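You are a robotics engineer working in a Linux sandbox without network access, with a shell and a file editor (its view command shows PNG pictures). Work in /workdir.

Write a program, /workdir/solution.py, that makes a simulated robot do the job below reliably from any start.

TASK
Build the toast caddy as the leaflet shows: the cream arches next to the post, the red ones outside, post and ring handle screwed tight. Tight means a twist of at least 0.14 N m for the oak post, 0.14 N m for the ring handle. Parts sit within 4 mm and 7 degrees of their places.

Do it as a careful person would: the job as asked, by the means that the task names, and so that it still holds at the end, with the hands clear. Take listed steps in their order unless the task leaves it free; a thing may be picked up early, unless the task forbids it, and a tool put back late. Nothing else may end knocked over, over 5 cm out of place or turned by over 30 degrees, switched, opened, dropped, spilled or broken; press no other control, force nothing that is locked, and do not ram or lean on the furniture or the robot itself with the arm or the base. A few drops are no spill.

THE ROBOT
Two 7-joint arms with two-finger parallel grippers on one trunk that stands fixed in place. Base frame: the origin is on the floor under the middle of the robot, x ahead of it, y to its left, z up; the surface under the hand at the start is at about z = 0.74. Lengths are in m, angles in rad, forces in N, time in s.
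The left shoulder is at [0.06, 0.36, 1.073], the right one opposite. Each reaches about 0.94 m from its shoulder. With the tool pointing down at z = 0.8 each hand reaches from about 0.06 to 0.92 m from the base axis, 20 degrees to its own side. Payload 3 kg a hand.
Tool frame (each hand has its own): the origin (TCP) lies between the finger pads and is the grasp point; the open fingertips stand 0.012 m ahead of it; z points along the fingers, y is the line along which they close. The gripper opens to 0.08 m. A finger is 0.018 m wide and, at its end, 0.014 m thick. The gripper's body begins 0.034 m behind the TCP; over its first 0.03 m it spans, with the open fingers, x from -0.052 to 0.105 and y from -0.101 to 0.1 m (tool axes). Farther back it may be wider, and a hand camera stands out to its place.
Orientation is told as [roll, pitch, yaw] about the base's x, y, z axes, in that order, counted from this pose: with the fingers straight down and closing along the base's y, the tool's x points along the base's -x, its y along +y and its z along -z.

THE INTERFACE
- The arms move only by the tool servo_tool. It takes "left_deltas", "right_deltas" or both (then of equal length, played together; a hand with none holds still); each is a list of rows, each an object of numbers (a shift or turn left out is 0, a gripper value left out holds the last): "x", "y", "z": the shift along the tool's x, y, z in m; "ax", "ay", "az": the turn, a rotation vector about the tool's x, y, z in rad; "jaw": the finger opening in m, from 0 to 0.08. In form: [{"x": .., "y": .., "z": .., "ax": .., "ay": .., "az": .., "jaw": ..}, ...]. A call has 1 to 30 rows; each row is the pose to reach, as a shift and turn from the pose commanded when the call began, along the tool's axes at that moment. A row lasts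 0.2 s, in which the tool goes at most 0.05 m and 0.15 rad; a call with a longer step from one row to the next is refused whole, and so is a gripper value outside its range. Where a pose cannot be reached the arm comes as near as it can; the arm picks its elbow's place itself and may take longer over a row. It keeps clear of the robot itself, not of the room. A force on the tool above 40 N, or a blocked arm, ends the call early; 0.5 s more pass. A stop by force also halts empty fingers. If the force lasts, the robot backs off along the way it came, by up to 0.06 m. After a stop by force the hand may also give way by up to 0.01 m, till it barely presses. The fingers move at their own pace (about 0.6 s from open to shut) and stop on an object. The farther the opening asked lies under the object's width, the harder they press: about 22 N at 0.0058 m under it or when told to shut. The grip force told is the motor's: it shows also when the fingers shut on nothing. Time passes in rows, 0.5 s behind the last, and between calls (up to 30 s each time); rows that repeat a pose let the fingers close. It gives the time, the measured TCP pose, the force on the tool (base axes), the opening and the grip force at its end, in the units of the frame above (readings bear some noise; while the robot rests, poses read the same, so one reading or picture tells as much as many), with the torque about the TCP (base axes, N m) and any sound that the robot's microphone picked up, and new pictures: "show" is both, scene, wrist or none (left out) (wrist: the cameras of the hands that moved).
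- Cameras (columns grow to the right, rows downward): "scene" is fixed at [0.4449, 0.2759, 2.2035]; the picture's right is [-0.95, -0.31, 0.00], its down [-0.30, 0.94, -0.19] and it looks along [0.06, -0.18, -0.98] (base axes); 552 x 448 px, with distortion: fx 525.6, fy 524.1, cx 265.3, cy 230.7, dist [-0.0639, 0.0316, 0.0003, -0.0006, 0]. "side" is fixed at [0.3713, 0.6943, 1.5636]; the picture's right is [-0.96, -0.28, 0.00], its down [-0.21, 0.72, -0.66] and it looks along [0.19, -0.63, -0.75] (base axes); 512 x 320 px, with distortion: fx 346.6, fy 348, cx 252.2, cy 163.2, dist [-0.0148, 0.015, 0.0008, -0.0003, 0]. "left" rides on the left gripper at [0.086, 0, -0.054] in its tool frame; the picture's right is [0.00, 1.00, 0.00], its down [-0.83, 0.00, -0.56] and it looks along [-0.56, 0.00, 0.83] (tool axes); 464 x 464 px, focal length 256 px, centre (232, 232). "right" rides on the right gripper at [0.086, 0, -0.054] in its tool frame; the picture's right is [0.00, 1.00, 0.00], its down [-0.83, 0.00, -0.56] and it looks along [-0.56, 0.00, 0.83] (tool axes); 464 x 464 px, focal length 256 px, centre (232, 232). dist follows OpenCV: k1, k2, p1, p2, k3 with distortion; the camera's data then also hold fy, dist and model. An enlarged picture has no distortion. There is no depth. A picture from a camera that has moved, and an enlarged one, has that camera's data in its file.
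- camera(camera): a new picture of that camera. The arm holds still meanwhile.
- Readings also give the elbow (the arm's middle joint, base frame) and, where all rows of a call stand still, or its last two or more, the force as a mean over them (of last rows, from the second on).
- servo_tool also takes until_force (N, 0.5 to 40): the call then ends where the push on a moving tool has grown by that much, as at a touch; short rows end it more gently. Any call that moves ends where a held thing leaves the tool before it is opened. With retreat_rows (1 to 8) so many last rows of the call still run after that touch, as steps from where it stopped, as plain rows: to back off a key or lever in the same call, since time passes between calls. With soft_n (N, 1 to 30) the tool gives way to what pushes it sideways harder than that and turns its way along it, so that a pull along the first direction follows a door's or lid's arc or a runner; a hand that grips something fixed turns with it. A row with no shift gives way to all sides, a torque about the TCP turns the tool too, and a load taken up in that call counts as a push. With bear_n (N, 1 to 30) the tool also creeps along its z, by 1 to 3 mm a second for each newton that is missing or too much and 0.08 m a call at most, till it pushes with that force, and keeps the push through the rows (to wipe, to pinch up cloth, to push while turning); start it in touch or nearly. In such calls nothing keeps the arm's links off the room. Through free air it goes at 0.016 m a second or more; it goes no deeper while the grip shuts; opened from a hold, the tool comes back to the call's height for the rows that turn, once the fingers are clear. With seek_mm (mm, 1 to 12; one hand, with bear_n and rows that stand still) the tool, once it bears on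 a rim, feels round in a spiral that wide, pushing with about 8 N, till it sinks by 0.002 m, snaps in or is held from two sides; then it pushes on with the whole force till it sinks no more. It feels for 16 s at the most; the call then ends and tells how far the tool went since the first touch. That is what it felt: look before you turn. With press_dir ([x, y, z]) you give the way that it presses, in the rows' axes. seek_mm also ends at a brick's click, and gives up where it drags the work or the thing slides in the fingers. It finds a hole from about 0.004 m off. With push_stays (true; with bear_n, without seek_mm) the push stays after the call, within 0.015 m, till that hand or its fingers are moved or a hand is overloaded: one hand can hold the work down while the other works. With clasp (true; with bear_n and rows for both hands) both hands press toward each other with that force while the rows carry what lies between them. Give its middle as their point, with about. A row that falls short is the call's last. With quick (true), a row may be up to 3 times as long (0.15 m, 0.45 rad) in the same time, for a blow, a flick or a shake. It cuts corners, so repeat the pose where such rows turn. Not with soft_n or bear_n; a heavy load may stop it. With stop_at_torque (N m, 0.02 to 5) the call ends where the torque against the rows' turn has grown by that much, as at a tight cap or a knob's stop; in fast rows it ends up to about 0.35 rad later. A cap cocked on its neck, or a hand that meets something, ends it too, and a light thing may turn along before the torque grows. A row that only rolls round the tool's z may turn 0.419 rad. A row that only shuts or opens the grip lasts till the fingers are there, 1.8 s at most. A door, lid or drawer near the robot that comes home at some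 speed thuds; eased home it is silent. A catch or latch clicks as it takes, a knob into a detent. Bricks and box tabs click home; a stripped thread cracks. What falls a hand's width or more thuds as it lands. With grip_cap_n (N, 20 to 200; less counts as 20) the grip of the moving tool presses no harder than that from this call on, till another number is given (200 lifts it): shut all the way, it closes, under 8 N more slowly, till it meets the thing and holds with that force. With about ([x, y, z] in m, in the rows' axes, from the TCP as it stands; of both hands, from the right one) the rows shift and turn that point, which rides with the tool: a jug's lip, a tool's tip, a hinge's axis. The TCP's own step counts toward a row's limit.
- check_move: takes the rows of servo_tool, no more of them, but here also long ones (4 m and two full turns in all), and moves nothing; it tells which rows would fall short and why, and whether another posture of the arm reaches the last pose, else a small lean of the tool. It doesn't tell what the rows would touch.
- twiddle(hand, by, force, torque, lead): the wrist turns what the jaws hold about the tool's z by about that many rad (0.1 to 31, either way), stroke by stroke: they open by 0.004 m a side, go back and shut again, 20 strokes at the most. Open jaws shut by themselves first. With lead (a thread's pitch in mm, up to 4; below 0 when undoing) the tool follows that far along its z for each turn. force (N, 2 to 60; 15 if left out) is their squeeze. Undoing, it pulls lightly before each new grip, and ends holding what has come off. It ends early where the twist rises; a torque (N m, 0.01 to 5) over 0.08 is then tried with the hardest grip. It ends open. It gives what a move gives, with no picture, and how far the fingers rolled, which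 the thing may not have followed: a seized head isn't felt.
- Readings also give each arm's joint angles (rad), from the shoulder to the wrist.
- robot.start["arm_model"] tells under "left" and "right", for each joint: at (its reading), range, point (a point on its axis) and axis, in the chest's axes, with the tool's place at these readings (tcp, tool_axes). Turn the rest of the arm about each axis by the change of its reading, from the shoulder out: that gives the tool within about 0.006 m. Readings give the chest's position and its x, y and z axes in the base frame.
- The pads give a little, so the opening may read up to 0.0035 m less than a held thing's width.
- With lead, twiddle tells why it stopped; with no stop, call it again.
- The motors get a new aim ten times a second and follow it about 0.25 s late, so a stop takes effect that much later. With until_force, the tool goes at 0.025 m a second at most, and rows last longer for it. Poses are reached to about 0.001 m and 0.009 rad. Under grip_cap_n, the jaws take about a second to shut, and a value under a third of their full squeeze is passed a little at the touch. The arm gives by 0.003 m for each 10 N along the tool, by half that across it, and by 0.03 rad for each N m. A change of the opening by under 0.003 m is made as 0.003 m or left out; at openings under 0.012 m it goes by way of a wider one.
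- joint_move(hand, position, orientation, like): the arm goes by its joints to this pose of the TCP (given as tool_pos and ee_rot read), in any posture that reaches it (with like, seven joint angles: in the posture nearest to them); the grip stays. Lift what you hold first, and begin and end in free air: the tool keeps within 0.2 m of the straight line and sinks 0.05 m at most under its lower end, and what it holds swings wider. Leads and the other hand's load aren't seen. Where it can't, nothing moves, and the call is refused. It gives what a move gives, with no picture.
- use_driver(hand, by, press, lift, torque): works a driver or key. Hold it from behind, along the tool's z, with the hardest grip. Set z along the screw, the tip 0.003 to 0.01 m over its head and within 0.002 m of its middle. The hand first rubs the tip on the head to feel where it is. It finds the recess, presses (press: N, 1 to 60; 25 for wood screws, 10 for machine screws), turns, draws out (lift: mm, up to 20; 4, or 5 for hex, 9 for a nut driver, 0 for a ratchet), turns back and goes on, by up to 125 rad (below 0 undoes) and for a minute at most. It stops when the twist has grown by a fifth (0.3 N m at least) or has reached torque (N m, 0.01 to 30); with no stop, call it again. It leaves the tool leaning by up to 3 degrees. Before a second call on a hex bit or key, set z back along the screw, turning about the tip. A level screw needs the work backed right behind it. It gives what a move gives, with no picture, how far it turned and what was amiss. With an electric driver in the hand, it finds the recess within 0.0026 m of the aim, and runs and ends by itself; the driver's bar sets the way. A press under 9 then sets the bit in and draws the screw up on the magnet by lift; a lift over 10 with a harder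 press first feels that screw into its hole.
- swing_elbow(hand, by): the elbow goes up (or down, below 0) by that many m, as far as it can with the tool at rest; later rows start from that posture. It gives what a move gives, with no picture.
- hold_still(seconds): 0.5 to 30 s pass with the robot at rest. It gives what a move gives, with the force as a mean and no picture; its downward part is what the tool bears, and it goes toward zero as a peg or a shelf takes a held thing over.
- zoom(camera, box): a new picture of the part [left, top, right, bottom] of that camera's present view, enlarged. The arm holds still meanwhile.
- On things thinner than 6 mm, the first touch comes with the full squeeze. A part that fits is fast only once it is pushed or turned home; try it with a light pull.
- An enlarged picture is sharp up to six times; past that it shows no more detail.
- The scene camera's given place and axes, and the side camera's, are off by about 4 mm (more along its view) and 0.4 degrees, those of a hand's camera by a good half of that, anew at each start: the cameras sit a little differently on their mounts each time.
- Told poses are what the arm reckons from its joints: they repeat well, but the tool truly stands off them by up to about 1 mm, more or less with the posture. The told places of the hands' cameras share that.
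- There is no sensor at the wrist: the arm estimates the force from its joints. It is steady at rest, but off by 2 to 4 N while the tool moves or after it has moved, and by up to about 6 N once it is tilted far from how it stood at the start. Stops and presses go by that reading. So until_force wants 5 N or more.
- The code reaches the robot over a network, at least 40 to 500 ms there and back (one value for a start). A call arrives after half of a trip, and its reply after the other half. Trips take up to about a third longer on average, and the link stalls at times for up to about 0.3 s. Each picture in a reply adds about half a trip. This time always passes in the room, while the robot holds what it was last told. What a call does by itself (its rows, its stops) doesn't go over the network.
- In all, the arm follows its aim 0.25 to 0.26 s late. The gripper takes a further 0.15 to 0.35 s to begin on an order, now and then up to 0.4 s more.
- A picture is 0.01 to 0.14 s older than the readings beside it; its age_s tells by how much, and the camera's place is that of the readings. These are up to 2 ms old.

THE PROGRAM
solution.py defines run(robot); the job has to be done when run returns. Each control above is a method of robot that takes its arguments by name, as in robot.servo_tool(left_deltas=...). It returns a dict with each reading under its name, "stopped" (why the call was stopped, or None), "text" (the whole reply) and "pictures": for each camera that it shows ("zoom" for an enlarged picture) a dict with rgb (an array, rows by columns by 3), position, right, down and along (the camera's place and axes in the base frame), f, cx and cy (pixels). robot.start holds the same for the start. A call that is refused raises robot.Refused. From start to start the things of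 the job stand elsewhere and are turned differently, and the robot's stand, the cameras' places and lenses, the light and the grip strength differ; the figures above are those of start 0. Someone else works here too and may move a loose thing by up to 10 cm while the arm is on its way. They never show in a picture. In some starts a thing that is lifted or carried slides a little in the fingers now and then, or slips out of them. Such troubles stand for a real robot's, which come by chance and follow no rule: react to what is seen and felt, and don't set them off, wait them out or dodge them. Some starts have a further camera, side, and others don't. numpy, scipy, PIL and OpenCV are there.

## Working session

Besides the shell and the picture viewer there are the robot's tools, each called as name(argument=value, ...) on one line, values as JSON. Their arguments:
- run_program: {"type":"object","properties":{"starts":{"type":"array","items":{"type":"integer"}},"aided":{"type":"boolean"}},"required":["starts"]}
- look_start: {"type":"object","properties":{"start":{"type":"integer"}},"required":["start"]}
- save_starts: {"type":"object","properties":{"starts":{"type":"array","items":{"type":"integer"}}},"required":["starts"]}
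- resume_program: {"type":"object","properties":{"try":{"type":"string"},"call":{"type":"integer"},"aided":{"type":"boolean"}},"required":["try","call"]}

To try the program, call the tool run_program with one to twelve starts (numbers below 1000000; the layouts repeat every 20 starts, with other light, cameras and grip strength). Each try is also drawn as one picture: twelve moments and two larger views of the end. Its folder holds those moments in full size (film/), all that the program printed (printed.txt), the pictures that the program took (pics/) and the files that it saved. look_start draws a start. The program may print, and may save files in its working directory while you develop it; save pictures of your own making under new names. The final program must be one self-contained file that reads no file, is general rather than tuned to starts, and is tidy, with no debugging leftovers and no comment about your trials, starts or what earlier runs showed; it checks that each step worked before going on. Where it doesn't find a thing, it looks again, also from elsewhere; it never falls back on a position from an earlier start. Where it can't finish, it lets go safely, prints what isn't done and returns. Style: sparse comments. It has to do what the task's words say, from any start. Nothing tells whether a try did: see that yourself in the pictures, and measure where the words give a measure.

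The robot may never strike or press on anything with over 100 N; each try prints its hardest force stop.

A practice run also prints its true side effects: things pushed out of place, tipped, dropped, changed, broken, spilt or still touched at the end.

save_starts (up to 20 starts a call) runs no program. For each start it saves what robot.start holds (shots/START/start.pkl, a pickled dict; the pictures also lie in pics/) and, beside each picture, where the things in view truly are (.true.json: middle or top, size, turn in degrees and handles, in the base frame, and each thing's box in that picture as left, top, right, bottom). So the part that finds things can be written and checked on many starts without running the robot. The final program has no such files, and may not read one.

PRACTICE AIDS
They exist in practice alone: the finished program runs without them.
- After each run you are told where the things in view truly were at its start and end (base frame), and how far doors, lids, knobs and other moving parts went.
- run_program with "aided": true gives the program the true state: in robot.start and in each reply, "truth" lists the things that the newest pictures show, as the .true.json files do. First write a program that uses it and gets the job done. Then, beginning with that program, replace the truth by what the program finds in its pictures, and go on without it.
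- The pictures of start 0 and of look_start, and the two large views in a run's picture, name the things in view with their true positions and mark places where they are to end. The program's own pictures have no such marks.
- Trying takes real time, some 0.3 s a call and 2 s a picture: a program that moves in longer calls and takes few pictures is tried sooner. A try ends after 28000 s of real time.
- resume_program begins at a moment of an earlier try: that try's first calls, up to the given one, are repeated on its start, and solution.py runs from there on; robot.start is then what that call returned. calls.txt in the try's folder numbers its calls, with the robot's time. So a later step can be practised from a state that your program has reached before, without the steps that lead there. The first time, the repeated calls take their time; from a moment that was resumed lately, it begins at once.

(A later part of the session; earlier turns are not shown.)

```bash
cd /workdir/dev; cat p1.py p2.py
```

```text
"""Builds the toast caddy: post, crumb trays, cream arches, red arches, pots, ring handle."""
from collections import namedtuple

import cv2
import numpy as np
from scipy.optimize import least_squares
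from scipy.spatial.transform import Rotation

TABLE = 0.740
UP = np.array([0.0, 0.0, 1.0])


class Trouble(Exception):
    """A step did not work."""


# ---------------------------------------------------------------- geometry

def turn(vector):
    return Rotation.from_rotvec(vector).as_matrix()


def rotvec(R):
    return Rotation.from_matrix(R).as_rotvec()


def pose(p=(0, 0, 0), R=None):
    T = np.eye(4)
    T[:3, 3] = p
    if R is not None:
        T[:3, :3] = R
    return T


def shift(x=0.0, y=0.0, z=0.0):
    return pose((x, y, z))


def rx(a):
    return pose(R=turn([a, 0, 0]))


def ry(a):
    return pose(R=turn([0, a, 0]))


def rz(a):
    return pose(R=turn([0, 0, a]))


def inv(T):
    return pose(-T[:3, :3].T @ T[:3, 3], T[:3, :3].T)


def apply(T, points):
    return np.asarray(points) @ T[:3, :3].T + T[:3, 3]


def unit(v):
    return v / np.maximum(np.linalg.norm(v, axis=-1, keepdims=True), 1e-12)


def yaw_of(T):
    return np.arctan2(T[1, 0], T[0, 0])


def gap(A, B):
    return np.linalg.norm(A[:3, 3] - B[:3, 3]), np.linalg.norm(rotvec(A[:3, :3].T @ B[:3, :3]))


def swing(a, b):
    """Rotation vector of the shortest turn from direction a to direction b."""
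    axis = np.cross(a, b)
    return unit(axis) * np.arctan2(np.linalg.norm(axis), a @ b)


DOWN = ry(np.pi)
LENS = pose((0.0856, 0, -0.0547), np.array([[0, -0.827, -0.562], [1, 0, 0], [0, -0.562, 0.827]]))


def tool_down(p, yaw=0.0, pitch=0.0):
    return pose(p) @ rz(yaw) @ ry(pitch) @ DOWN


def looking_at(point, distance, yaw=0.0, pitch=0.0):
    """Tool pose that has the point in the middle of the hand's picture."""
    T = tool_down((0, 0, 0), yaw, pitch)
    return pose(point - apply(T @ LENS, [0, 0, distance])) @ T


# ---------------------------------------------------------------- arms

class Arm:
    def __init__(self, job, name):
        self.job, self.robot, self.name = job, job.robot, name
        self.side = 1 if name == "left" else -1
        start = self.robot.start
        model = start["arm_model"][name]
        chest = pose(start["chest position"], np.array(start["chest axes"]).T)
        self.q0 = np.array(model["at"])
        self.limits = np.array(model["range"])
        self.points = apply(chest, model["point"])
        self.axes = np.array(model["axis"]) @ chest[:3, :3].T
        self.tcp0 = chest @ pose(model["tcp"], np.array(model["tool_axes"]).T)
        self.mount, self.cast = np.zeros(6), np.zeros(2)
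        self.home = tool_down((0.42, 0.42 * self.side, 1.08))
        self.load = self.grip = self.grasp = None

    def read(self, what):
        return np.array(self.job.state[f"{self.name}_{what}"])

    @property
    def tool(self):
        R = Rotation.from_euler("xyz", self.read("ee_rot")).as_matrix()
        return pose(self.read("tool_pos"), R) @ DOWN

    @property
    def width(self):
        return float(self.read("gripper_width"))

    @property
    def joints(self):
        return self.read("joint angles")

    def forward(self, q):
        T, points, axes = np.eye(4), [], []
        turns = turn(self.axes * (q - self.q0)[:, None])
        for point, axis, R in zip(self.points, self.axes, turns):
            points.append(apply(T, point))
            axes.append(T[:3, :3] @ axis)
            T = T @ pose(point - R @ point, R)
        return T @ self.tcp0, np.array(points), np.array(axes)

    def solve(self, goal):
        """Joint angles with the elbow up, and how far they are from the arm's limits."""
        q = self.q0.copy()
        q[[2, 4]] = 0
        reach = goal[:2, 3] - self.points[0, :2]
        q[0] = np.arctan2(reach[1], reach[0]) * self.axes[0, 2]
        T, _, axes = self.forward(q)
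        upright = turn(swing(T[:3, 2], goal[:3, 2])) @ T[:3, :3]
        q[6] += rotvec(goal[:3, :3] @ upright.T) @ goal[:3, 2] * np.sign(axes[6] @ T[:3, 2])
        for _ in range(25):
            T, points, axes = self.forward(q)
            error = np.r_[goal[:3, 3] - T[:3, 3], 0.3 * rotvec(goal[:3, :3] @ T[:3, :3].T)]
            if np.linalg.norm(error) < 5e-4:
                break
            J = np.r_[np.cross(axes, T[:3, 3] - points).T, 0.3 * axes.T] * [1, 1, 0.4, 1, 1, 1, 1]
            step = J.T @ np.linalg.solve(J @ J.T + 1e-4 * np.eye(6), error) * [1, 1, 0.4, 1, 1, 1, 1]
            q += step * min(1, 0.5 / np.abs(step).max())
        else:
            return q, -1.0
        middle = self.limits[6].mean()
        q[6] = middle + (q[6] - middle + np.pi) % (2 * np.pi) - np.pi
        margin = np.minimum(q - self.limits[:, 0], self.limits[:, 1] - q)
        margin[3] -= 0.35
        return q, margin.min()

    def path(self, goals, speed=1.0):
        """Poses of single rows through the goals; the wrist rolls the way its joint allows."""
        T, wrist, poses = self.tool, self.joints[6], []
        for goal in goals:
            lean = swing(T[:3, 2], goal[:3, 2])
            roll = rotvec((turn(lean) @ T[:3, :3]).T @ goal[:3, :3])[2]
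            move = goal[:3, 3] - T[:3, 3]
            if abs(roll) > 0.3 or np.linalg.norm(move[:2]) > 0.1:
                end = self.solve(goal)[0][6]
                sense = np.sign(self.axes[6] @ self.tcp0[:3, 2])
                roll += 2 * np.pi * np.round((sense * (end - wrist) - roll) / (2 * np.pi))
                wrist = end
            angle = np.hypot(np.linalg.norm(lean), roll)
            count = int(np.ceil(max(np.linalg.norm(move) / 0.048, angle / 0.14, 1e-3) / speed))
            for s in np.arange(1, count + 1) / count:
                poses.append(pose(T[:3, 3] + s * move, turn(s * lean) @ T[:3, :3]) @ rz(s * roll))
            T = goal
        return poses

    def spheres(self, T, q, rolling=False):
        """Centres and radii of spheres that enclose the hand and the arm."""
        links = self.forward(q)[1]
        hand = [(0, y, -0.07) for y in (-0.07, 0, 0.07)] + [(0, -0.03, -0.01), (0, 0.03, -0.01), (0.08, 0, -0.06), (0, 0, -0.07)]
        centres = np.r_[np.linspace(links[1], links[3], 4), np.linspace(links[3], links[5], 7),
                        np.linspace(links[5], apply(T, [0, 0, -0.14]), 3), apply(T, hand)]
        return centres, np.r_[[0.07] * 14, [0.045] * 3, [0.03] * 3, 0.115 * rolling]

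    def rows(self, origin, poses, jaw=None):
        rows, last = [], np.zeros(3)
        for T in poses:
            D = inv(origin) @ T
            r = rotvec(D[:3, :3])
            last = min(r, r - 2 * np.pi * unit(r), key=lambda v: np.linalg.norm(v - last))
            rows.append(dict(zip(("x", "y", "z", "ax", "ay", "az"), map(float, np.r_[D[:3, 3], last]))))
            if jaw is not None:
                rows[-1]["jaw"] = float(np.clip(jaw, 0, 0.08))
        return rows

    def reaches(self, *goals):
        poses = self.path(goals)
        rows = self.rows(self.tool, poses[::-(len(poses) // 12 + 1)][::-1])
        try:
            return "short" not in self.robot.check_move(**{self.name + "_deltas": rows})["text"]
        except self.robot.Refused:
            return False

    def play(self, poses, jaw=None, **options):
        """Runs the rows; false if they were stopped early."""
        origin, stopped = self.tool, None
        for k in range(0, len(poses), 30):
            rows = self.rows(origin, poses[k:k + 30], jaw)
            stopped = self.job.call("servo_tool", **{self.name + "_deltas": rows}, **options)["stopped"]
            origin = poses[k:k + 30][-1]
            if stopped:
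                break
        if self.load and self.width < 0.45 * self.grasp.width:
            name, self.load.T, self.load = self.load.kind.name, self.tool @ self.grip, None
            raise Trouble(f"the {name} slipped out of the fingers")
        return not stopped

    def go(self, *goals, jaw=None, speed=1.0, **options):
        return self.play(self.path(goals, speed), jaw, **options)

    def jaw(self, width):
        self.play([self.tool], width)
        return self.width


# ---------------------------------------------------------------- shapes, as lists of convex pieces

def box(x, y, z):
    return np.array([[a, b, c] for a in x for b in y for c in z], float)


def circle(r, z, n=32):
    a = np.arange(n) * 2 * np.pi / n
    return np.c_[r * np.cos(a), r * np.sin(a), np.full(n, z)]


def cylinder(r, z0, z1):
    return np.r_[circle(r, z0), circle(r, z1)]


def rounded(x, y, r, z):
    corner = circle(r, z, 16)
    return np.concatenate([corner[(4 * k + np.arange(5)) % 16] + [sx * (x - r), sy * (y - r), 0]
                           for k, (sx, sy) in enumerate(((1, 1), (-1, 1), (-1, -1), (1, -1)))])


def chain(sections):
    return [np.r_[a, b] for a, b in zip(sections, sections[1:])]


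def arch_pieces(height):
    def section(c, s, z):
        return np.array([[a * c, y, z + b * s] for a, b in ((0.059, 0.047), (0.045, 0.033)) for y in (-0.0025, 0.0025)])
    bow = [section(np.cos(a), np.sin(a), height - 0.047) for a in np.linspace(0, np.pi, 15)]
    return chain([section(1, 0, 0), *bow, section(-1, 0, 0)])


def ring_pieces():
    tube = circle(0.0037, 0, 10) + [0.022, 0, 0]
    return chain([apply(shift(z=0.040) @ ry(a), tube) for a in np.linspace(0, 2 * np.pi, 21)])


def finger_pieces(width):
    pieces = []
    for s in (1, -1):
        def section(half, inner, outer, z):
            return box((-half, half), (s * (width / 2 + inner), s * (width / 2 + outer)), (z,))
        pieces += chain([section(0.009, 0, 0.014, 0.012), section(0.009, 0, 0.014, -0.007)])
        pieces += chain([section(0.0105, 0.008, 0.0145, -0.007), section(0.0105, 0.012, 0.025, -0.025),
                         section(0.0105, 0.006, 0.025, -0.036)])
    return pieces


PALM = [box((-0.021, 0.021), (-0.101, 0.101), (-0.034, -0.11)), box((-0.052, -0.02), (-0.015, 0.015), (-0.04, -0.078)),
        box((0.068, 0.106), (-0.014, 0.014), (-0.034, -0.075)), box((0.03, 0.08), (-0.006, 0.006), (-0.06, -0.1)),
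        cylinder(0.046, -0.1, -0.25), box((-0.06, 0.06), (-0.09, 0.09), (-0.11, -0.16))]


def moved(pieces, T):
    return [apply(T, piece) for piece in pieces]


def cloud(pieces, spacing, count=4000):
    """Points spread through convex pieces, about so far apart."""
    rng, points = np.random.default_rng(0), []
    for piece in pieces:
        corners = piece[rng.integers(len(piece), size=(count, 3))]
        inner = np.einsum("nk,nkd->nd", rng.dirichlet([0.6] * 3, count), corners)
        points.append(np.r_[piece, inner])
    points = np.concatenate(points)
    return points[np.unique(np.round(points / spacing), axis=0, return_index=True)[1]]


class Kind:
    """A sort of thing: pieces with their materials (None: a mirror), sharp rims, and the ways in which it can lie."""

    def __init__(self, name, pieces, materials, rests, rims=(), spins=2, sure=0.3):
        self.name, self.pieces, self.rests, self.rims, self.sure = name, pieces, rests, rims, sure
        self.spins = [rz(2 * np.pi * k / spins) for k in range(spins)]
        self.materials = [materials] * len(pieces) if isinstance(materials, str) else materials
        corners = np.concatenate(pieces)
        self.centre = (corners.min(0) + corners.max(0)) / 2
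        self.radius = np.linalg.norm(corners - self.centre, axis=1).max()
        self.cloud = cloud(pieces, max(0.003, self.radius / 30))
        self.shown = [(piece, material) for piece, material in zip(pieces, self.materials) if material]
        self.samples = {}
        for material in dict.fromkeys(m for _, m in self.shown):
            points = cloud([0.75 * p + 0.25 * p.mean(0) for p, m in self.shown if m == material], 0.002, 300)
            self.samples[material] = np.random.default_rng(0).permutation(points)[:40]


STANDING = [np.eye(4)]
TALL = Kind("cream arch", arch_pieces(0.095), "cream", STANDING + [rx(np.pi / 2)])
LOW = Kind("red arch", arch_pieces(0.074), "red", STANDING + [rx(np.pi / 2)])
POST = Kind("oak post", [cylinder(0.0125, 0, 0.016), cylinder(0.0125, 0.016, 0.112), cylinder(0.003, 0.112, 0.124)],
            ["brass", "wood", "steel"], STANDING + [rx(np.pi / 2)], [circle(0.0125, 0.112)], 16, 0.11)
TRAY_RIM = rounded(0.037, 0.023, 0.005, 0.015)
TRAY = Kind("crumb tray", [TRAY_RIM, np.r_[TRAY_RIM, TRAY_RIM * [1, 1, 0]]], ["steel", None], STANDING)
BUTTER, JAM = (Kind(name, [np.r_[circle(0.023, 0), circle(0.0251, 0.0009), cylinder(0.026, 0.003, 0.04)]], material, STANDING + [rx(np.pi / 2), rx(np.pi)],
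                    [circle(0.0225, 0.04)], 16) for name, material in (("butter pot", "brass"), ("jam pot", "blue")))
BUTTER.samples["brass"] = np.r_[circle(0.0235, 0.018, 20), circle(0.0235, 0.034, 20)]
RING = Kind("ring handle", [cylinder(0.0125, 0, 0.016)] + ring_pieces(), "brass", [rx(1.7)] + STANDING)
ARCHES, SCREWED = (TALL, LOW), (POST, RING)
LEAFLET = [np.r_[box((0, 0.193), (-0.21, 0.21), (0,)), box((0.134,), (-0.21, 0.21), (0.265,))]]

# The base's frame lies on the table under the stud, x along the base.
DECK, RAIL, SEAT = 0.012, 0.030, 0.018
SLOTS, TRAY_X, POT_X = (0.040, 0.062, 0.084, 0.106), 0.073, 0.153
BASE_PIECES = [box((-0.188, 0.188), (-0.068, 0.068), (0, DECK))] + [box((-0.12, 0.12), (s * 0.039, s * 0.0645), (DECK, RAIL)) for s in (1, -1)]


def base_edges():
    """Points on the base's upper edges, and the directions from them onto the bright top faces."""
    points, inward = [], []

    def line(a, b, z, n, toward):
        for p in np.linspace(a, b, n):
            points.append([*p, z])
            inward.append([*toward, 0])

    for sx in (1, -1):
        for sy in (1, -1):
            for x in SLOTS:
                for s in (1, -1):
                    line((sx * x + s * 0.003, sy * 0.047), (sx * x + s * 0.003, sy * 0.057), RAIL, 3, (s, 0))
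                    line((sx * x - 0.001, sy * 0.052 + s * 0.0078), (sx * x + 0.001, sy * 0.052 + s * 0.0078), RAIL, 2, (0, s))
            line((sx * 0.008, sy * 0.039), (sx * 0.115, sy * 0.039), RAIL, 6, (0, sy))
            line((sx * 0.12, sy * 0.043), (sx * 0.12, sy * 0.061), RAIL, 3, (-sx, 0))
            line((sx * 0.042, sy * 0.0243), (sx * 0.104, sy * 0.0243), DECK + 0.003, 4, (0, sy))
            line((sx * TRAY_X + sy * 0.0384, -0.018), (sx * TRAY_X + sy * 0.0384, 0.018), DECK + 0.003, 4, (sy, 0))
        for r, s in ((0.0274, 1), (0.031, -1)):
            for p in circle(1, 0, 20):
                line(p[:2] * r + [sx * POT_X, 0], p[:2] * r + [sx * POT_X, 0], DECK + 0.008, 1, s * p[:2])
    return np.array(points), np.array(inward, float)


BASE_POINTS, BASE_INWARD = base_edges()


# ---------------------------------------------------------------- pictures

# Ranges of log(red / green) and log(green / blue), with the softness of their borders.
MATERIALS = {"wood": (0.13, 0.40, 0.22, 0.62, 0.03), "cream": (-0.06, 0.125, 0.045, 0.225, 0.015),
             "red": (0.36, 3, -0.15, 0.36, 0.04), "steel": (-0.13, 0.09, -0.12, 0.085, 0.02),
             "paper": (-0.06, 0.10, -0.05, 0.16, 0.02), "brass": (-0.3, 0.7, 0.56, 4, 0.04),
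< truncated lines 367-472 >
...terials)
    uv = view.project(points, lens)
    outer = sample(view.draw([apply(T, piece) for piece, _ in kind.shown]), uv + 2 * normals) > 6
    keep = (outer | (materials == "")) & view.shows(apply(T, points))
    return points[keep], normals[keep], materials[keep]


def strongest(response, offsets, reach):
    """Place and height of each row's best peak, near ones preferred."""
    peaks = (response[:, 1:-1] >= response[:, :-2]) & (response[:, 1:-1] >= response[:, 2:])
    k = np.argmax(response[:, 1:-1] * peaks * np.exp(-0.7 * (offsets[1:-1] / reach) ** 2), axis=1) + 1
    a, b, c = (response[np.arange(len(k)), k + d] for d in (-1, 0, 1))
    fine = np.clip(0.5 * (a - c) / np.minimum(a - 2 * b + c, -1e-9), -0.5, 0.5)
    return offsets[k] + fine * (offsets[1] - offsets[0]), b * peaks[np.arange(len(k)), k - 1]


def probe(view, world, normals, reach):
    """Pixel positions across edges, their offsets, and the reach in pixels."""
    reach = max(2.0, reach / np.median(view.scale(world)))
    offsets = np.arange(-np.ceil(reach) - 1, np.ceil(reach) + 2)
    return view.project(world)[:, None] + offsets[:, None] * normals[:, None], offsets, reach


def slope(image, uv, normals):
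    along = normals @ [[0, 1.5], [-1.5, 0]]
    return sum(sample(image, uv + (normals + k * along)[:, None]) - sample(image, uv - (normals - k * along)[:, None])
               for k in (-1, 0, 1)) / 3


class Match:
    """Model points with the edge places found for them in one view."""

    def __init__(self, view, points, normals, uv, found, weight):
        self.view, self.points, self.normals, self.weight = view, points, normals, weight
        self.target = uv + found[:, None] * normals

    def misses(self, T, lens=None):
        world = apply(T, self.points)
        return ((self.view.project(world, lens) - self.target) * self.normals).sum(1) * self.view.scale(world)


def match_thing(view, kind, T, reach):
    points, normals, materials = outline(view, kind, T)
    if len(points) < 6:
        return None
    uv, offsets, reach = probe(view, apply(T, points), normals, reach)
    response = np.sqrt(np.linalg.norm(slope(view.rgb, uv, normals), axis=2) / 60)
    for material in set(materials) - {""}:
        own, mask = materials == material, view.mask(material)
        inner, outer = (sum(sample(mask, uv[own] + s * d * normals[own, None]) for d in (1.5, 3)) / 2 for s in (-1, 1))
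        response[own] *= (0.1 + 0.9 * inner) * (1 - (0.4 if material == "wood" else 0.85) * outer)
    found, strength = strongest(response * sample(view.free, uv), offsets, reach)
    return Match(view, points, normals, uv[:, len(offsets) // 2], found, np.clip(strength / 0.4, 0, 1) ** 2)


def match_base(view, T, reach):
    world = apply(T, BASE_POINTS)
    uv = view.project(world)
    keep = view.shows(world)
    if keep.sum() < 10:
        return None
    inward = BASE_INWARD[keep] @ T[:3, :3].T
    normals = unit(view.project(world[keep] + 1e-3 * np.cross(inward, UP)) - uv[keep]) @ [[0, -1], [1, 0]]
    normals *= np.sign((normals * (view.project(world[keep] + 1e-3 * inward) - uv[keep])).sum(1))[:, None]
    uv, offsets, reach = probe(view, world[keep], normals, reach)
    response = np.maximum(slope(view.rgb.mean(2), uv, normals), 0) * sample(view.free, uv)
    response *= sample(view.mask("wood"), uv + 2.5 * normals[:, None])
    found, strength = strongest(response, offsets, reach)
    return Match(view, BASE_POINTS[keep], normals, uv[:, len(offsets) // 2], found, np.clip(strength / 25, 0, 1))


def nudged(T, centre, step):
    return T @ pose(centre + step[:3], turn(step[3:])) @ pose(-centre)


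def refine(matcher, views, T, guess, centre, spread, reaches):
    """Fit a pose to edges; spread is how far each freedom (own axes) may be from the guess. Gives the share that fits."""
    D = pose(-centre) @ inv(guess) @ T @ pose(centre)
    x, spread, share = np.r_[D[:3, 3], rotvec(D[:3, :3])], np.array(spread), 0.0
    for reach in reaches:
        matches = [m for m in (matcher(v, nudged(guess, centre, x), reach) for v in views) if m]
        if not matches:
            return T, 0.0
        pixel = np.concatenate([m.view.scale(apply(T, m.points)) for m in matches])
        noise = np.maximum(0.5 * pixel, max(reach / 5, 2e-4))
        weight = np.concatenate([m.weight * min(1, 40 / len(m.weight)) for m in matches])

        def misses(x):
            trial = nudged(guess, centre, x)
            return np.concatenate([m.misses(trial) for m in matches])

        r = misses(x)
        J = np.array([(misses(x + 1e-5 * e) - r) / 1e-5 for e in np.eye(6)]).T
        step = np.zeros(6)
        for k in range(6):
            w = weight / noise ** 2 / (1 + ((r + J @ step) / (noise * max(1.5, 5 - k))) ** 2) ** 2
            step = -np.linalg.solve((J.T * w) @ J + np.diag(spread ** -2.0), (J.T * w) @ r + x / spread ** 2)
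        x = x + step
        strong = np.concatenate([m.weight for m in matches]) > 0.3
        share = np.mean(strong & (np.abs(r + J @ step) < np.maximum(1.2 * pixel, 7e-4)))
    return nudged(guess, centre, x), share


def fit_base(views, T, spread=(0.005, 0.005, 0.001, 0.002, 0.002, 0.03), reaches=(0.004, 0.002, 0.0012, 0.001)):
    return refine(match_base, views, T, T, np.zeros(3), spread, reaches)


def fit_thing(views, kind, T, spread, reaches=(0.006, 0.004, 0.002, 0.0012), guess=None, centre=None):
    return refine(lambda view, T, reach: match_thing(view, kind, T, reach), views, T, T if guess is None else guess,
                  kind.centre if centre is None else centre, spread, reaches)


def find_base(views):
    """Correlate the base's edges with the pictures, laid flat at the height of each."""
    cell = 0.002
    xs, ys = np.arange(0.15, 1.0, cell), np.arange(-0.55, 0.55, cell)
    grid = np.stack(np.meshgrid(xs, ys, indexing="ij"), -1)
    slopes = {}
    for z in set(BASE_POINTS[:, 2]):
        total, seen = 0, 0
        for view in views:
            uv = view.project(np.dstack([grid, np.full(grid.shape[:2], TABLE + z)]))
            light = cv2.GaussianBlur(sample(view.light, uv), (0, 0), 0.6)
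            free = cv2.erode(sample(view.free, uv), np.ones((5, 5), np.uint8))
            wood = cv2.dilate(sample(view.mask("wood"), uv), np.ones((3, 3), np.uint8))
            total, seen = total + np.tanh(np.array(np.gradient(light)) / 0.15) * free * wood, seen + free
        slopes[z] = (total / np.maximum(seen, 1)).astype(np.float32)
    best, pad = (0, None), 100
    for yaw in np.radians(np.arange(-90, 90, 1.5)):
        cells = np.round(apply(rz(yaw), BASE_POINTS)[:, :2] / cell).astype(int) + pad
        score = np.zeros((len(xs) - 2 * pad, len(ys) - 2 * pad), np.float32)
        for (i, j), z, (a, b, _) in zip(cells, BASE_POINTS[:, 2], apply(rz(yaw), BASE_INWARD)):
            gx, gy = slopes[z][:, i:i + score.shape[0], j:j + score.shape[1]]
            score += np.float32(a) * gx + np.float32(b) * gy
        i, j = np.unravel_index(score.argmax(), score.shape)
        if score[i, j] > best[0]:
            best = score[i, j], shift(xs[i + pad], ys[j + pad], TABLE) @ rz(yaw)
    return fit_base(views, best[1]) if best[0] else (None, 0.0)


def calibrate(views, base):
    """Find how a hand's camera sits on its mount, from views of the base."""
    arm = views[0].arm
    fits = [fit_base([view], base, (0.005, 0.005, 0.005, 0.01, 0.01, 0.02), (0.006, 0.004, 0.002, 0.0012)) for view in views]
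    matches = [match_base(view, T, 0.001) for view, (T, share) in zip(views, fits) if share > 0.3]
    spread = np.r_[[0.003] * 3, [0.005] * 3, 0.01, 0.01, 0.0007, 3e-4, 3e-4, 0.03, ([5e-4] * 3 + [1e-3] * 3) * len(matches)]

    def misses(x):
        steps = (x * spread).reshape(-1, 6)
        T, out = nudged(base, np.zeros(3), steps[1]), [x]
        for m, error in zip(matches, steps[2:]):
            r = m.misses(T, nudged(m.view.told, np.zeros(3), steps[0] + error)) / 3e-4
            out.append(np.sign(r) * np.sqrt(0.4 * m.weight * np.log1p(r ** 2)))
        return np.concatenate(out)

    steps = (least_squares(misses, np.zeros(len(spread))).x * spread).reshape(-1, 6)
    arm.mount = steps[0]
    return nudged(base, np.zeros(3), steps[1]), len(matches)


def find_leaflet(views):
    """The tent's foot is a straight edge between paper and table, of known length."""
    rng = np.random.default_rng(0)
    along = np.linspace(-0.2, 0.2, 17)
    paper = np.c_[np.full(17, 0.002), along, np.full(17, 0.004)]
    front = paper * [-4, 1, 0]
    ends = box((0, 0.01), (-0.23, -0.222, 0.222, 0.23), (0,))

    def marks(places):
        poses = turns_about(UP, places[:, 2])
        poses[:, :3, 3] = np.c_[places[:, :2], np.full(len(places), TABLE)]
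        total = 0
        for view in views:
            a, b, c = (view.project(spread_over(poses, points)) for points in (paper, front, ends))
            edge = sample(view.mask("paper"), a) * sample(view.mask("wood"), b)
            total = total + ((edge - 0.4) * sample(view.free, a) * sample(view.free, b)).sum(1)
            total = total - (sample(view.mask("paper"), c) * sample(view.free, c)).sum(1)
        return total

    places = rng.uniform([0.55, -0.4, -0.6], [1.05, 0.4, 0.6], (30000, 3))
    for size in (1, 0.5, 0.25):
        places = places[np.argsort(-marks(places))[:20]].repeat(100, 0) + rng.normal(0, size, (2000, 3)) * [0.005, 0.03, 0.03]
    score = marks(places)
    x, y, yaw = places[score.argmax()]
    return shift(x, y, TABLE) @ rz(yaw) if score.max() > 4 else None


def turns_about(axis, angles):
    poses = np.tile(np.eye(4), (len(angles), 1, 1))
    poses[:, :3, :3] = turn(np.outer(angles, axis))
    return poses


def spread_over(poses, points):
    return points @ poses[:, :3, :3].transpose(0, 2, 1) + poses[:, None, :3, 3]


def small_patches(view, kind, material):
    """The material's mask over the table, without areas that are too broad for this kind of thing."""
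    mask = view.mask(material) * view.free
    if material == "wood":
        return mask
    broad = 0.08 if kind in (TRAY, BUTTER, JAM) else 0.045
    size = int(broad * view.f / (view.lens[2, 3] - TABLE - 0.03)) | 1
    mask = mask - cv2.morphologyEx(cv2.blur(mask, (3, 3)), cv2.MORPH_OPEN, np.ones((size, size), np.uint8))
    return np.maximum(mask, 0) * view.mask("table")


def coverage(views, masks, kind, poses, strict=True):
    """For each pose, how well the thing's inside shows its own colours."""
    score = 1.0
    for material, points in kind.samples.items():
        world, hit, seen = spread_over(poses, points), 0, 0
        for view, own in zip(views, masks):
            shown = view.shows(world)
            hit, seen = hit + (sample(own[material], view.project(world)) * shown).mean(1), seen + shown.mean(1)
        share = hit / np.maximum(seen, 0.6)
        trim = len(kind.samples) > 1 and material != "wood"
        score = score * (1 - 0.7 * (1 - np.tanh(3 * share)) * np.minimum(seen + strict, 1) if trim else share)
    return score


def proposals(view, masks, kind, rests, rng, tries=3000):
    """Random resting poses that put a point of the thing on a pixel of its colour."""
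    for material in (m for m in kind.samples if m != "wood"):
        pixels = np.argwhere(cv2.blur(masks[material], (2, 2)) > 0.6)[:, ::-1] + 0.0
        pixels = pixels[np.all(np.abs(view.ground(pixels, TABLE + 0.02)[:, :2] - [0.6, 0]) < [0.42, 0.8], axis=1)]
        for rest in rests if len(pixels) else ():
            T = turns_about(UP, rng.uniform(-np.pi, np.pi, tries)) @ rest
            T[:, 2, 3] = TABLE - apply(rest, kind.cloud)[:, 2].min() + rng.choice([0, 0.008], tries)
            points = np.einsum("nij,nj->ni", T[:, :3, :3], rng.choice(kind.samples[material], tries)) + T[:, :3, 3]
            T[:, :3, 3] += view.ground(rng.choice(pixels, tries), points[:, 2]) - points
            yield T


def find(views, kind, rests, count):
    """Poses at which things of this kind show, best first, each with a mark from 0 to 1."""
    rng = np.random.default_rng(1)
    masks = [{m: small_patches(view, kind, m) for m in kind.samples} for view in views]
    poses = [T for view, own in zip(views, masks) for T in proposals(view, own, kind, rests, rng)]
    if not poses:
        return []
    poses = np.concatenate(poses)
    score, found = coverage(views, masks, kind, poses), []
    for _ in range(2 * count + 3 * len(rests) + 5):
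        if score.max() < 0.2:
            break
        T = poses[score.argmax()]
        near = 0.015 if kind in ARCHES and T[2, 2] > 0.9 else 0.022
        score[(np.linalg.norm(poses[:, :3, 3] - T[:3, 3], axis=1) < near) & (np.abs(poses[:, 2, 2] - T[2, 2]) < 0.5)] = 0
        for size in (1, 0.6, 0.4, 0.25):
            centre = apply(T, kind.centre)
            others = pose(centre) @ turns_about(UP, rng.normal(0, 0.2 * size, 200)) @ pose(-centre) @ T
            others[:, :2, 3] += rng.normal(0, 0.08 * size * kind.radius, (200, 2))
            others[0] = T
            T = others[coverage(views, masks, kind, others).argmax()]
        T, share = fit_thing(views, kind, T, slack(kind, T), (0.008, 0.005, 0.003))
        usual = abs(T[2, 2] - rests[0][2, 2]) < 0.6
        found.append((share * coverage(views, masks, kind, T[None])[0] * (1 if usual else 0.8), T))
    best = []
    for mark, T in sorted(found, key=lambda item: -item[0]):
        if all(np.linalg.norm(apply(T, kind.centre) - apply(other, kind.centre)) > 0.017 for _, other in best):
            best.append((mark, T))
    return best[:count]


def track(views, kind, guess, spread, centre=None):
    """The pose near a guess at which a thing shows best, with its mark."""
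    rng, centre = np.random.default_rng(2), kind.centre if centre is None else centre
    masks = [{m: view.mask(m) for m in kind.samples} for view in views]
    best = np.zeros(6)
    for size in (1.5, 1, 0.6, 0.3):
        steps = np.r_[[best], best + rng.normal(0, size, (300, 6))]
        poses = np.tile(np.eye(4), (len(steps), 1, 1))
        poses[:, :3, :3], poses[:, :3, 3] = turn((steps * spread)[:, 3:]), centre + (steps * spread)[:, :3]
        best = steps[np.argmax(coverage(views, masks, kind, guess @ poses @ pose(-centre), False) - 0.004 * (steps ** 2).sum(1))]
    found = []
    for start, trust in ((guess, 1.15), (nudged(guess, centre, best * spread), 1)):
        T, share = fit_thing(views, kind, start, spread, (0.005, 0.003, 0.002, 0.001, 0.001), guess, centre)
        mark = share * coverage(views, masks, kind, T[None], False)[0]
        found.append((trust * mark * share, mark, T))
    return max(found, key=lambda item: item[0])[1:]


def slack(kind, T):
    """How loosely a resting thing's guess is held in a fit, along and about its own axes."""
    upright = np.abs(T[2, :3]) > 0.8
    held_up = kind in (TALL, LOW, POST) and T[2, 2] > 0.9
    spin = 0.05 if held_up else 0.2
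    return np.r_[np.where(upright, 0.003, 0.007), np.where(upright, spin, 0.02 if held_up else 0.12)]
```

```bash
cd /workdir/dev; sed -n 136,250p p2.py; cat p3.py
```

```text
# Ranges of log(red / green) and log(green / blue), with the softness of their borders.
MATERIALS = {"wood": (0.13, 0.40, 0.22, 0.62, 0.03), "cream": (-0.06, 0.125, 0.045, 0.225, 0.015),
             "red": (0.36, 3, -0.15, 0.36, 0.04), "steel": (-0.13, 0.09, -0.12, 0.085, 0.02),
             "paper": (-0.06, 0.10, -0.05, 0.16, 0.02), "brass": (-0.3, 0.7, 0.56, 4, 0.04),
             "blue": (-1.5, 0.0, -2, -0.15, 0.03), "teal": (-1, -0.22, -0.14, 0.12, 0.03)}
WOOD = np.array([0.225, 0.33])


def sample(image, uv):
    """Interpolated values at pixel positions; zero outside."""
    grid = (uv.reshape(-1, 2) - 0.5).astype(np.float32)
    count = len(grid)
    grid = np.r_[grid, np.zeros((-count % 1024, 2), np.float32)].reshape(-1, 1024, 2)
    values = cv2.remap(image, np.clip(grid, -9, 9999), None, cv2.INTER_LINEAR)
    return values.reshape(-1, *image.shape[2:])[:count].reshape(*uv.shape[:-1], *image.shape[2:])


class Sight:
    """What a camera at some pose can see."""

    def __init__(self, lens, f=256.0, middle=(232, 232), shape=(464, 464)):
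        self.lens, self.f, self.middle = lens, f, np.array(middle)
        self.depth = np.full(shape, 9, np.float32)
        self.free = np.ones(shape, np.float32)
        self.free[[0, 1, -2, -1]] = self.free[:, [0, 1, -2, -1]] = 0

    def project(self, points, lens=None):
        lens = self.lens if lens is None else lens
        local = (points - lens[:3, 3]) @ lens[:3, :3]
        return local[..., :2] / np.maximum(local[..., 2:], 0.01) * self.f + self.middle

    def scale(self, points):
        """Metres a pixel."""
        return np.maximum((points - self.lens[:3, 3]) @ self.lens[:3, 2], 0.01) / self.f

    def ground(self, uv, z):
        rays = np.c_[(uv - self.middle) / self.f, np.ones(len(uv))] @ self.lens[:3, :3].T
        return self.lens[:3, 3] + rays * ((z - self.lens[2, 3]) / np.minimum(rays[:, 2], -0.05))[:, None]

    def draw(self, pieces):
        """Depth picture of convex pieces, each at the depth of its middle."""
        image = np.full(self.free.shape, 9, np.float32)
        depths = [float((piece.mean(0) - self.lens[:3, 3]) @ self.lens[:3, 2]) for piece in pieces]
        for depth, piece in sorted(zip(depths, pieces), key=lambda item: -item[0]):
            if depth > 0.02:
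                hull = cv2.convexHull(np.clip((self.project(piece) - 0.5) * 16, -1e5, 1e5).astype(np.int32))
                cv2.fillConvexPoly(image, hull, depth, shift=4)
        return image

    def grown(self, pieces, margin):
        size = 2 * int(margin * self.f) + 1
        return cv2.erode(self.draw(pieces), np.ones((size, size), np.uint8))

    def hide(self, pieces, margin=0.008):
        self.free = self.free * (self.grown(pieces, margin) > 8)

    def cover(self, pieces, margin=0.005):
        self.depth = np.minimum(self.depth, self.grown(pieces, margin))

    def shows(self, points):
        uv = self.project(points)
        return (sample(self.free, uv) > 0.99) & (self.scale(points) * self.f < sample(self.depth, uv))


class View(Sight):
    def __init__(self, picture, arm):
        u, _, vt = np.linalg.svd(np.c_[picture["right"], picture["down"], picture["along"]])
        self.arm, self.told = arm, pose(picture["position"], u @ vt)
        super().__init__(nudged(self.told, np.zeros(3), arm.mount), picture["f"],
                         (picture["cx"], picture["cy"]), picture["rgb"].shape[:2])
        self.rgb = cv2.GaussianBlur(picture["rgb"].astype(np.float32), (0, 0), 0.7)
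        log = np.log(self.rgb + 6)
        self.light = log.mean(2)
        self.tint = log[..., :2] - log[..., 1:]
        self.masks = {}
        palm = box((-0.021, 0.021), (-0.08, 0.08), (-0.033, -0.04))
        self.hide(moved(finger_pieces(arm.width) + [palm], self.told @ inv(LENS)), 0.025)

    def mask(self, material):
        if material == "table" and material not in self.masks:
            top = cv2.erode(np.uint8(self.mask("wood") + self.mask("teal") > 0.5), np.ones((9, 9), np.uint8))
            self.masks[material] = np.zeros_like(self.light)
            if top.any():
                cv2.fillConvexPoly(self.masks[material], cv2.convexHull(cv2.findNonZero(top)), 1)
        if material not in self.masks:
            a0, a1, b0, b1, soft = MATERIALS[material]
            tint = self.tint - self.arm.cast
            inside = np.minimum(tint - [a0, b0], [a1, b1] - tint).min(2)
            self.masks[material] = np.clip(0.5 + inside / (2 * soft), 0, 1).astype(np.float32)
        return self.masks[material]


def outline(view, kind, T):
    """Points on a thing's outline (in its own frame), their outward normals in the picture, and their materials."""
    lens = inv(T) @ view.lens
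    spacing = max(2.5, kind.radius / view.scale(apply(T, kind.centre)) / 14)
    points, normals, materials = [], [], []
    for piece, material in [*kind.shown, *((rim, "") for rim in kind.rims if lens[2, 3] > rim[0, 2] + 0.02)]:
        uv = view.project(piece, lens)
        order = cv2.convexHull(uv.astype(np.float32), returnPoints=False)[:, 0]
        order = np.r_[order, order[0]]
        steps = np.diff(uv[order], axis=0)
        arc = np.r_[0, np.cumsum(np.linalg.norm(steps, axis=1))]
        at = np.linspace(0, arc[-1], int(np.clip(arc[-1] / spacing, 4, 200)) + 1)[:-1] + 1e-6
        k = np.clip(np.searchsorted(arc, at) - 1, 0, len(steps) - 1)
        s = ((at - arc[k]) / np.maximum(arc[k + 1] - arc[k], 1e-9))[:, None]
        points.append(piece[order[k]] * (1 - s) + piece[order[k + 1]] * s)
        normals.append(unit(steps[k] @ [[0, -1], [1, 0]]))
        materials += [material] * len(k)
    points, normals, materials = np.concatenate(points), np.concatenate(normals), np.array(materials)
    uv = view.project(points, lens)
    outer = sample(view.draw([apply(T, piece) for piece, _ in kind.shown]), uv + 2 * normals) > 6
    keep = (outer | (materials == "")) & view.shows(apply(T, points))
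    return points[keep], normals[keep], materials[keep]
# ---------------------------------------------------------------- grasps and clearance

# A grasp is a tool pose in the part's frame. One without a cost only picks up: the other hand must take over.
Grasp = namedtuple("Grasp", "pose width opening cost ease")
Plan = namedtuple("Plan", "score grasp pick fits")


def grasps(point, along, closing, width, opening, costs=(None, None), ease=0.0):
    """A grasp, both ways round."""
    along, closing = np.array(along, float), np.array(closing, float)
    return [Grasp(pose(point, np.c_[np.cross(c, along), c, along]), width, opening, cost, ease)
            for c, cost in zip((closing, -closing), costs)]


def leaning(angle):
    return np.array([np.sin(angle), 0, np.cos(angle)])


def arch_grasps(height):
    def rim(angle):
        t = np.arctan2(0.059 * np.sin(angle), 0.047 * np.cos(angle))
        return np.array([0.059 * np.sin(t), 0, height - 0.047 + 0.047 * np.cos(t)])
    found = []
    for lean, cost in ((0, 0.1), (0.3, 0.1), (0.45, 0), (0.6, 0.1)):
        found += grasps(rim(lean) + 0.002 * leaning(lean), -leaning(lean), (0, 1, 0), 0.005, 0.018, (cost, cost + 0.25))
    for angle in (-1.5, -1, 0, 1, 1.5):
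        found += grasps(rim(angle) - 0.007 * leaning(angle) + [0, -0.0105, 0], (0, 1, 0), leaning(angle), 0.014, 0.028)
    return found


def pot_grasps():
    found = grasps((0, 0, 0.034), (0, 0, -1), (0, 1, 0), 0.052, 0.07, (0,))
    found += grasps((0, 0, 0.038), (0, 0, -1), (0, 1, 0), 0.052, 0.062, (0.2,))
    found += grasps((0, 0, 0.034), -leaning(0.35), (0, 1, 0), 0.052, 0.066, (0.5, 0.5))
    found += grasps((0, 0, 0.004), (0, 0, 1), (0, 1, 0), 0.052, 0.07, (None,))
    return found + grasps((0.002, 0, 0.009), (1, 0, 0), (0, 1, 0), 0.052, 0.07)


def tray_grasps():
    found = []
    for x, lean, cost in ((0, 0, 0), (0.015, 0, 0.1), (0.015, 0.3, 0.25), (-0.015, 0.3, 0.3)):
        found += grasps((x, 0, 0.017 + 0.005 * lean), -leaning(lean), (0, 1, 0), 0.046, 0.06, (cost, cost))
    for lean in (0, 0.3):
        found += grasps((0, 0, 0.018), (0, np.sin(lean), -np.cos(lean)), (1, 0, 0), 0.074, 0.08, ease=-lean)
    return found


GRASPS = {
    TALL: arch_grasps(0.095), LOW: arch_grasps(0.074), BUTTER: pot_grasps(), JAM: pot_grasps(), TRAY: tray_grasps(),
    POST: grasps((0, 0, 0.102), (0, 0, -1), (0, 1, 0), 0.025, 0.045, (0,))
    + grasps((-0.003, 0, 0.05), (1, 0, 0), (0, 1, 0), 0.025, 0.045),
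    RING: grasps((0, 0, 0.06), (0, 0, -1), (0, 1, 0), 0.0075, 0.024, (0,))
    + grasps((0, 0, 0.04), (0, 0, -1), (1, 0, 0), 0.052, 0.072, (0.6,))
    + grasps((0, -0.003, 0.007), (0, 1, 0), (1, 0, 0), 0.025, 0.042)
    + grasps((0, -0.003, 0), (0, 1, 0), (1, 0, 0), 0.025, 0.042, ease=-0.5)
    + grasps((0, -0.0075, 0.035), (0, 1, 0), (1, 0, 0), 0.052, 0.066, ease=-0.5)}

# How high over its place a part first meets something, and how high at most it may be let go.
ENTRY = {TALL: (0.018, 0.011), LOW: (0.018, 0.011), TRAY: (0.013, 0.002), BUTTER: (0.008, 0.005), JAM: (0.008, 0.005),
         POST: (0.012, 0.006), RING: (0.012, 0.006)}
RACK = [box((s * 0.039, s * 0.065), (-0.025, 0.025), (0, 0.018)) for s in (1, -1)]
CLOUDS = {"base": cloud(BASE_PIECES, 0.005), "rack": cloud(RACK, 0.004), "leaflet": cloud(LEAFLET, 0.012, 30000)}


def hand_pieces(width):
    return finger_pieces(width) + PALM


def distance(points, pieces):
    """From the nearest point to the pieces' bounding boxes; below zero inside."""
    low, high = np.array([p.min(0) for p in pieces]), np.array([p.max(0) for p in pieces])
    points = points[np.all((points > low.min(0) - 0.03) & (points < high.max(0) + 0.03), axis=1)]
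    d = np.maximum(low - points[:, None], points[:, None] - high)
    return np.min(np.linalg.norm(np.maximum(d, 0), axis=2) + np.minimum(d.max(2), 0), initial=0.03)


def clearance(points, T, width):
    """Room round the fingers, and round the rest of the hand."""
    local = apply(inv(T), points)
    fingers = [box((-0.009, 0.009), (s * width / 2, s * (width / 2 + thick)), z) for s in (1, -1)
               for thick, z in ((0.014, (0.012, -0.009)), (0.018, (-0.009, -0.015)), (0.025, (-0.015, -0.036)))]
    tips, body = (apply(T, np.concatenate(pieces))[:, 2].min() - TABLE for pieces in (fingers, PALM))
    return min(distance(local, fingers), tips + 0.004), min(distance(local, PALM), body - 0.012)


def rating(arm, points, poses, width):
    """How good it is to have the hand at these poses; None if they are blocked or out of reach."""
    if poses[0][2, 2] > -0.55:
        return None
    fingers, body = np.min([clearance(points, T, width) for T in poses], axis=0)
    if fingers < -0.003 or body < 0.001:
        return None
    margin = arm.solve(poses[0])[1]
    if margin < -0.3:
        return None
    return min(fingers, 0.005) * 150 + min(body, 0.016) * 70 + min(margin, 0.4) * 2 - 0.3 * poses[0][2, 2]


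def apart(a, b):
    """Room between two sets of spheres."""
    return (np.linalg.norm(a[0][:, None] - b[0], axis=2) - a[1][:, None] - b[1]).min()


def raised(T, z):
    return shift(z=max(0, z - T[2, 3])) @ T


class Part:
    def __init__(self, kind, T):
        self.kind, self.T, self.origin = kind, T, T

    @property
    def centre(self):
        return apply(self.T, self.kind.centre)
```

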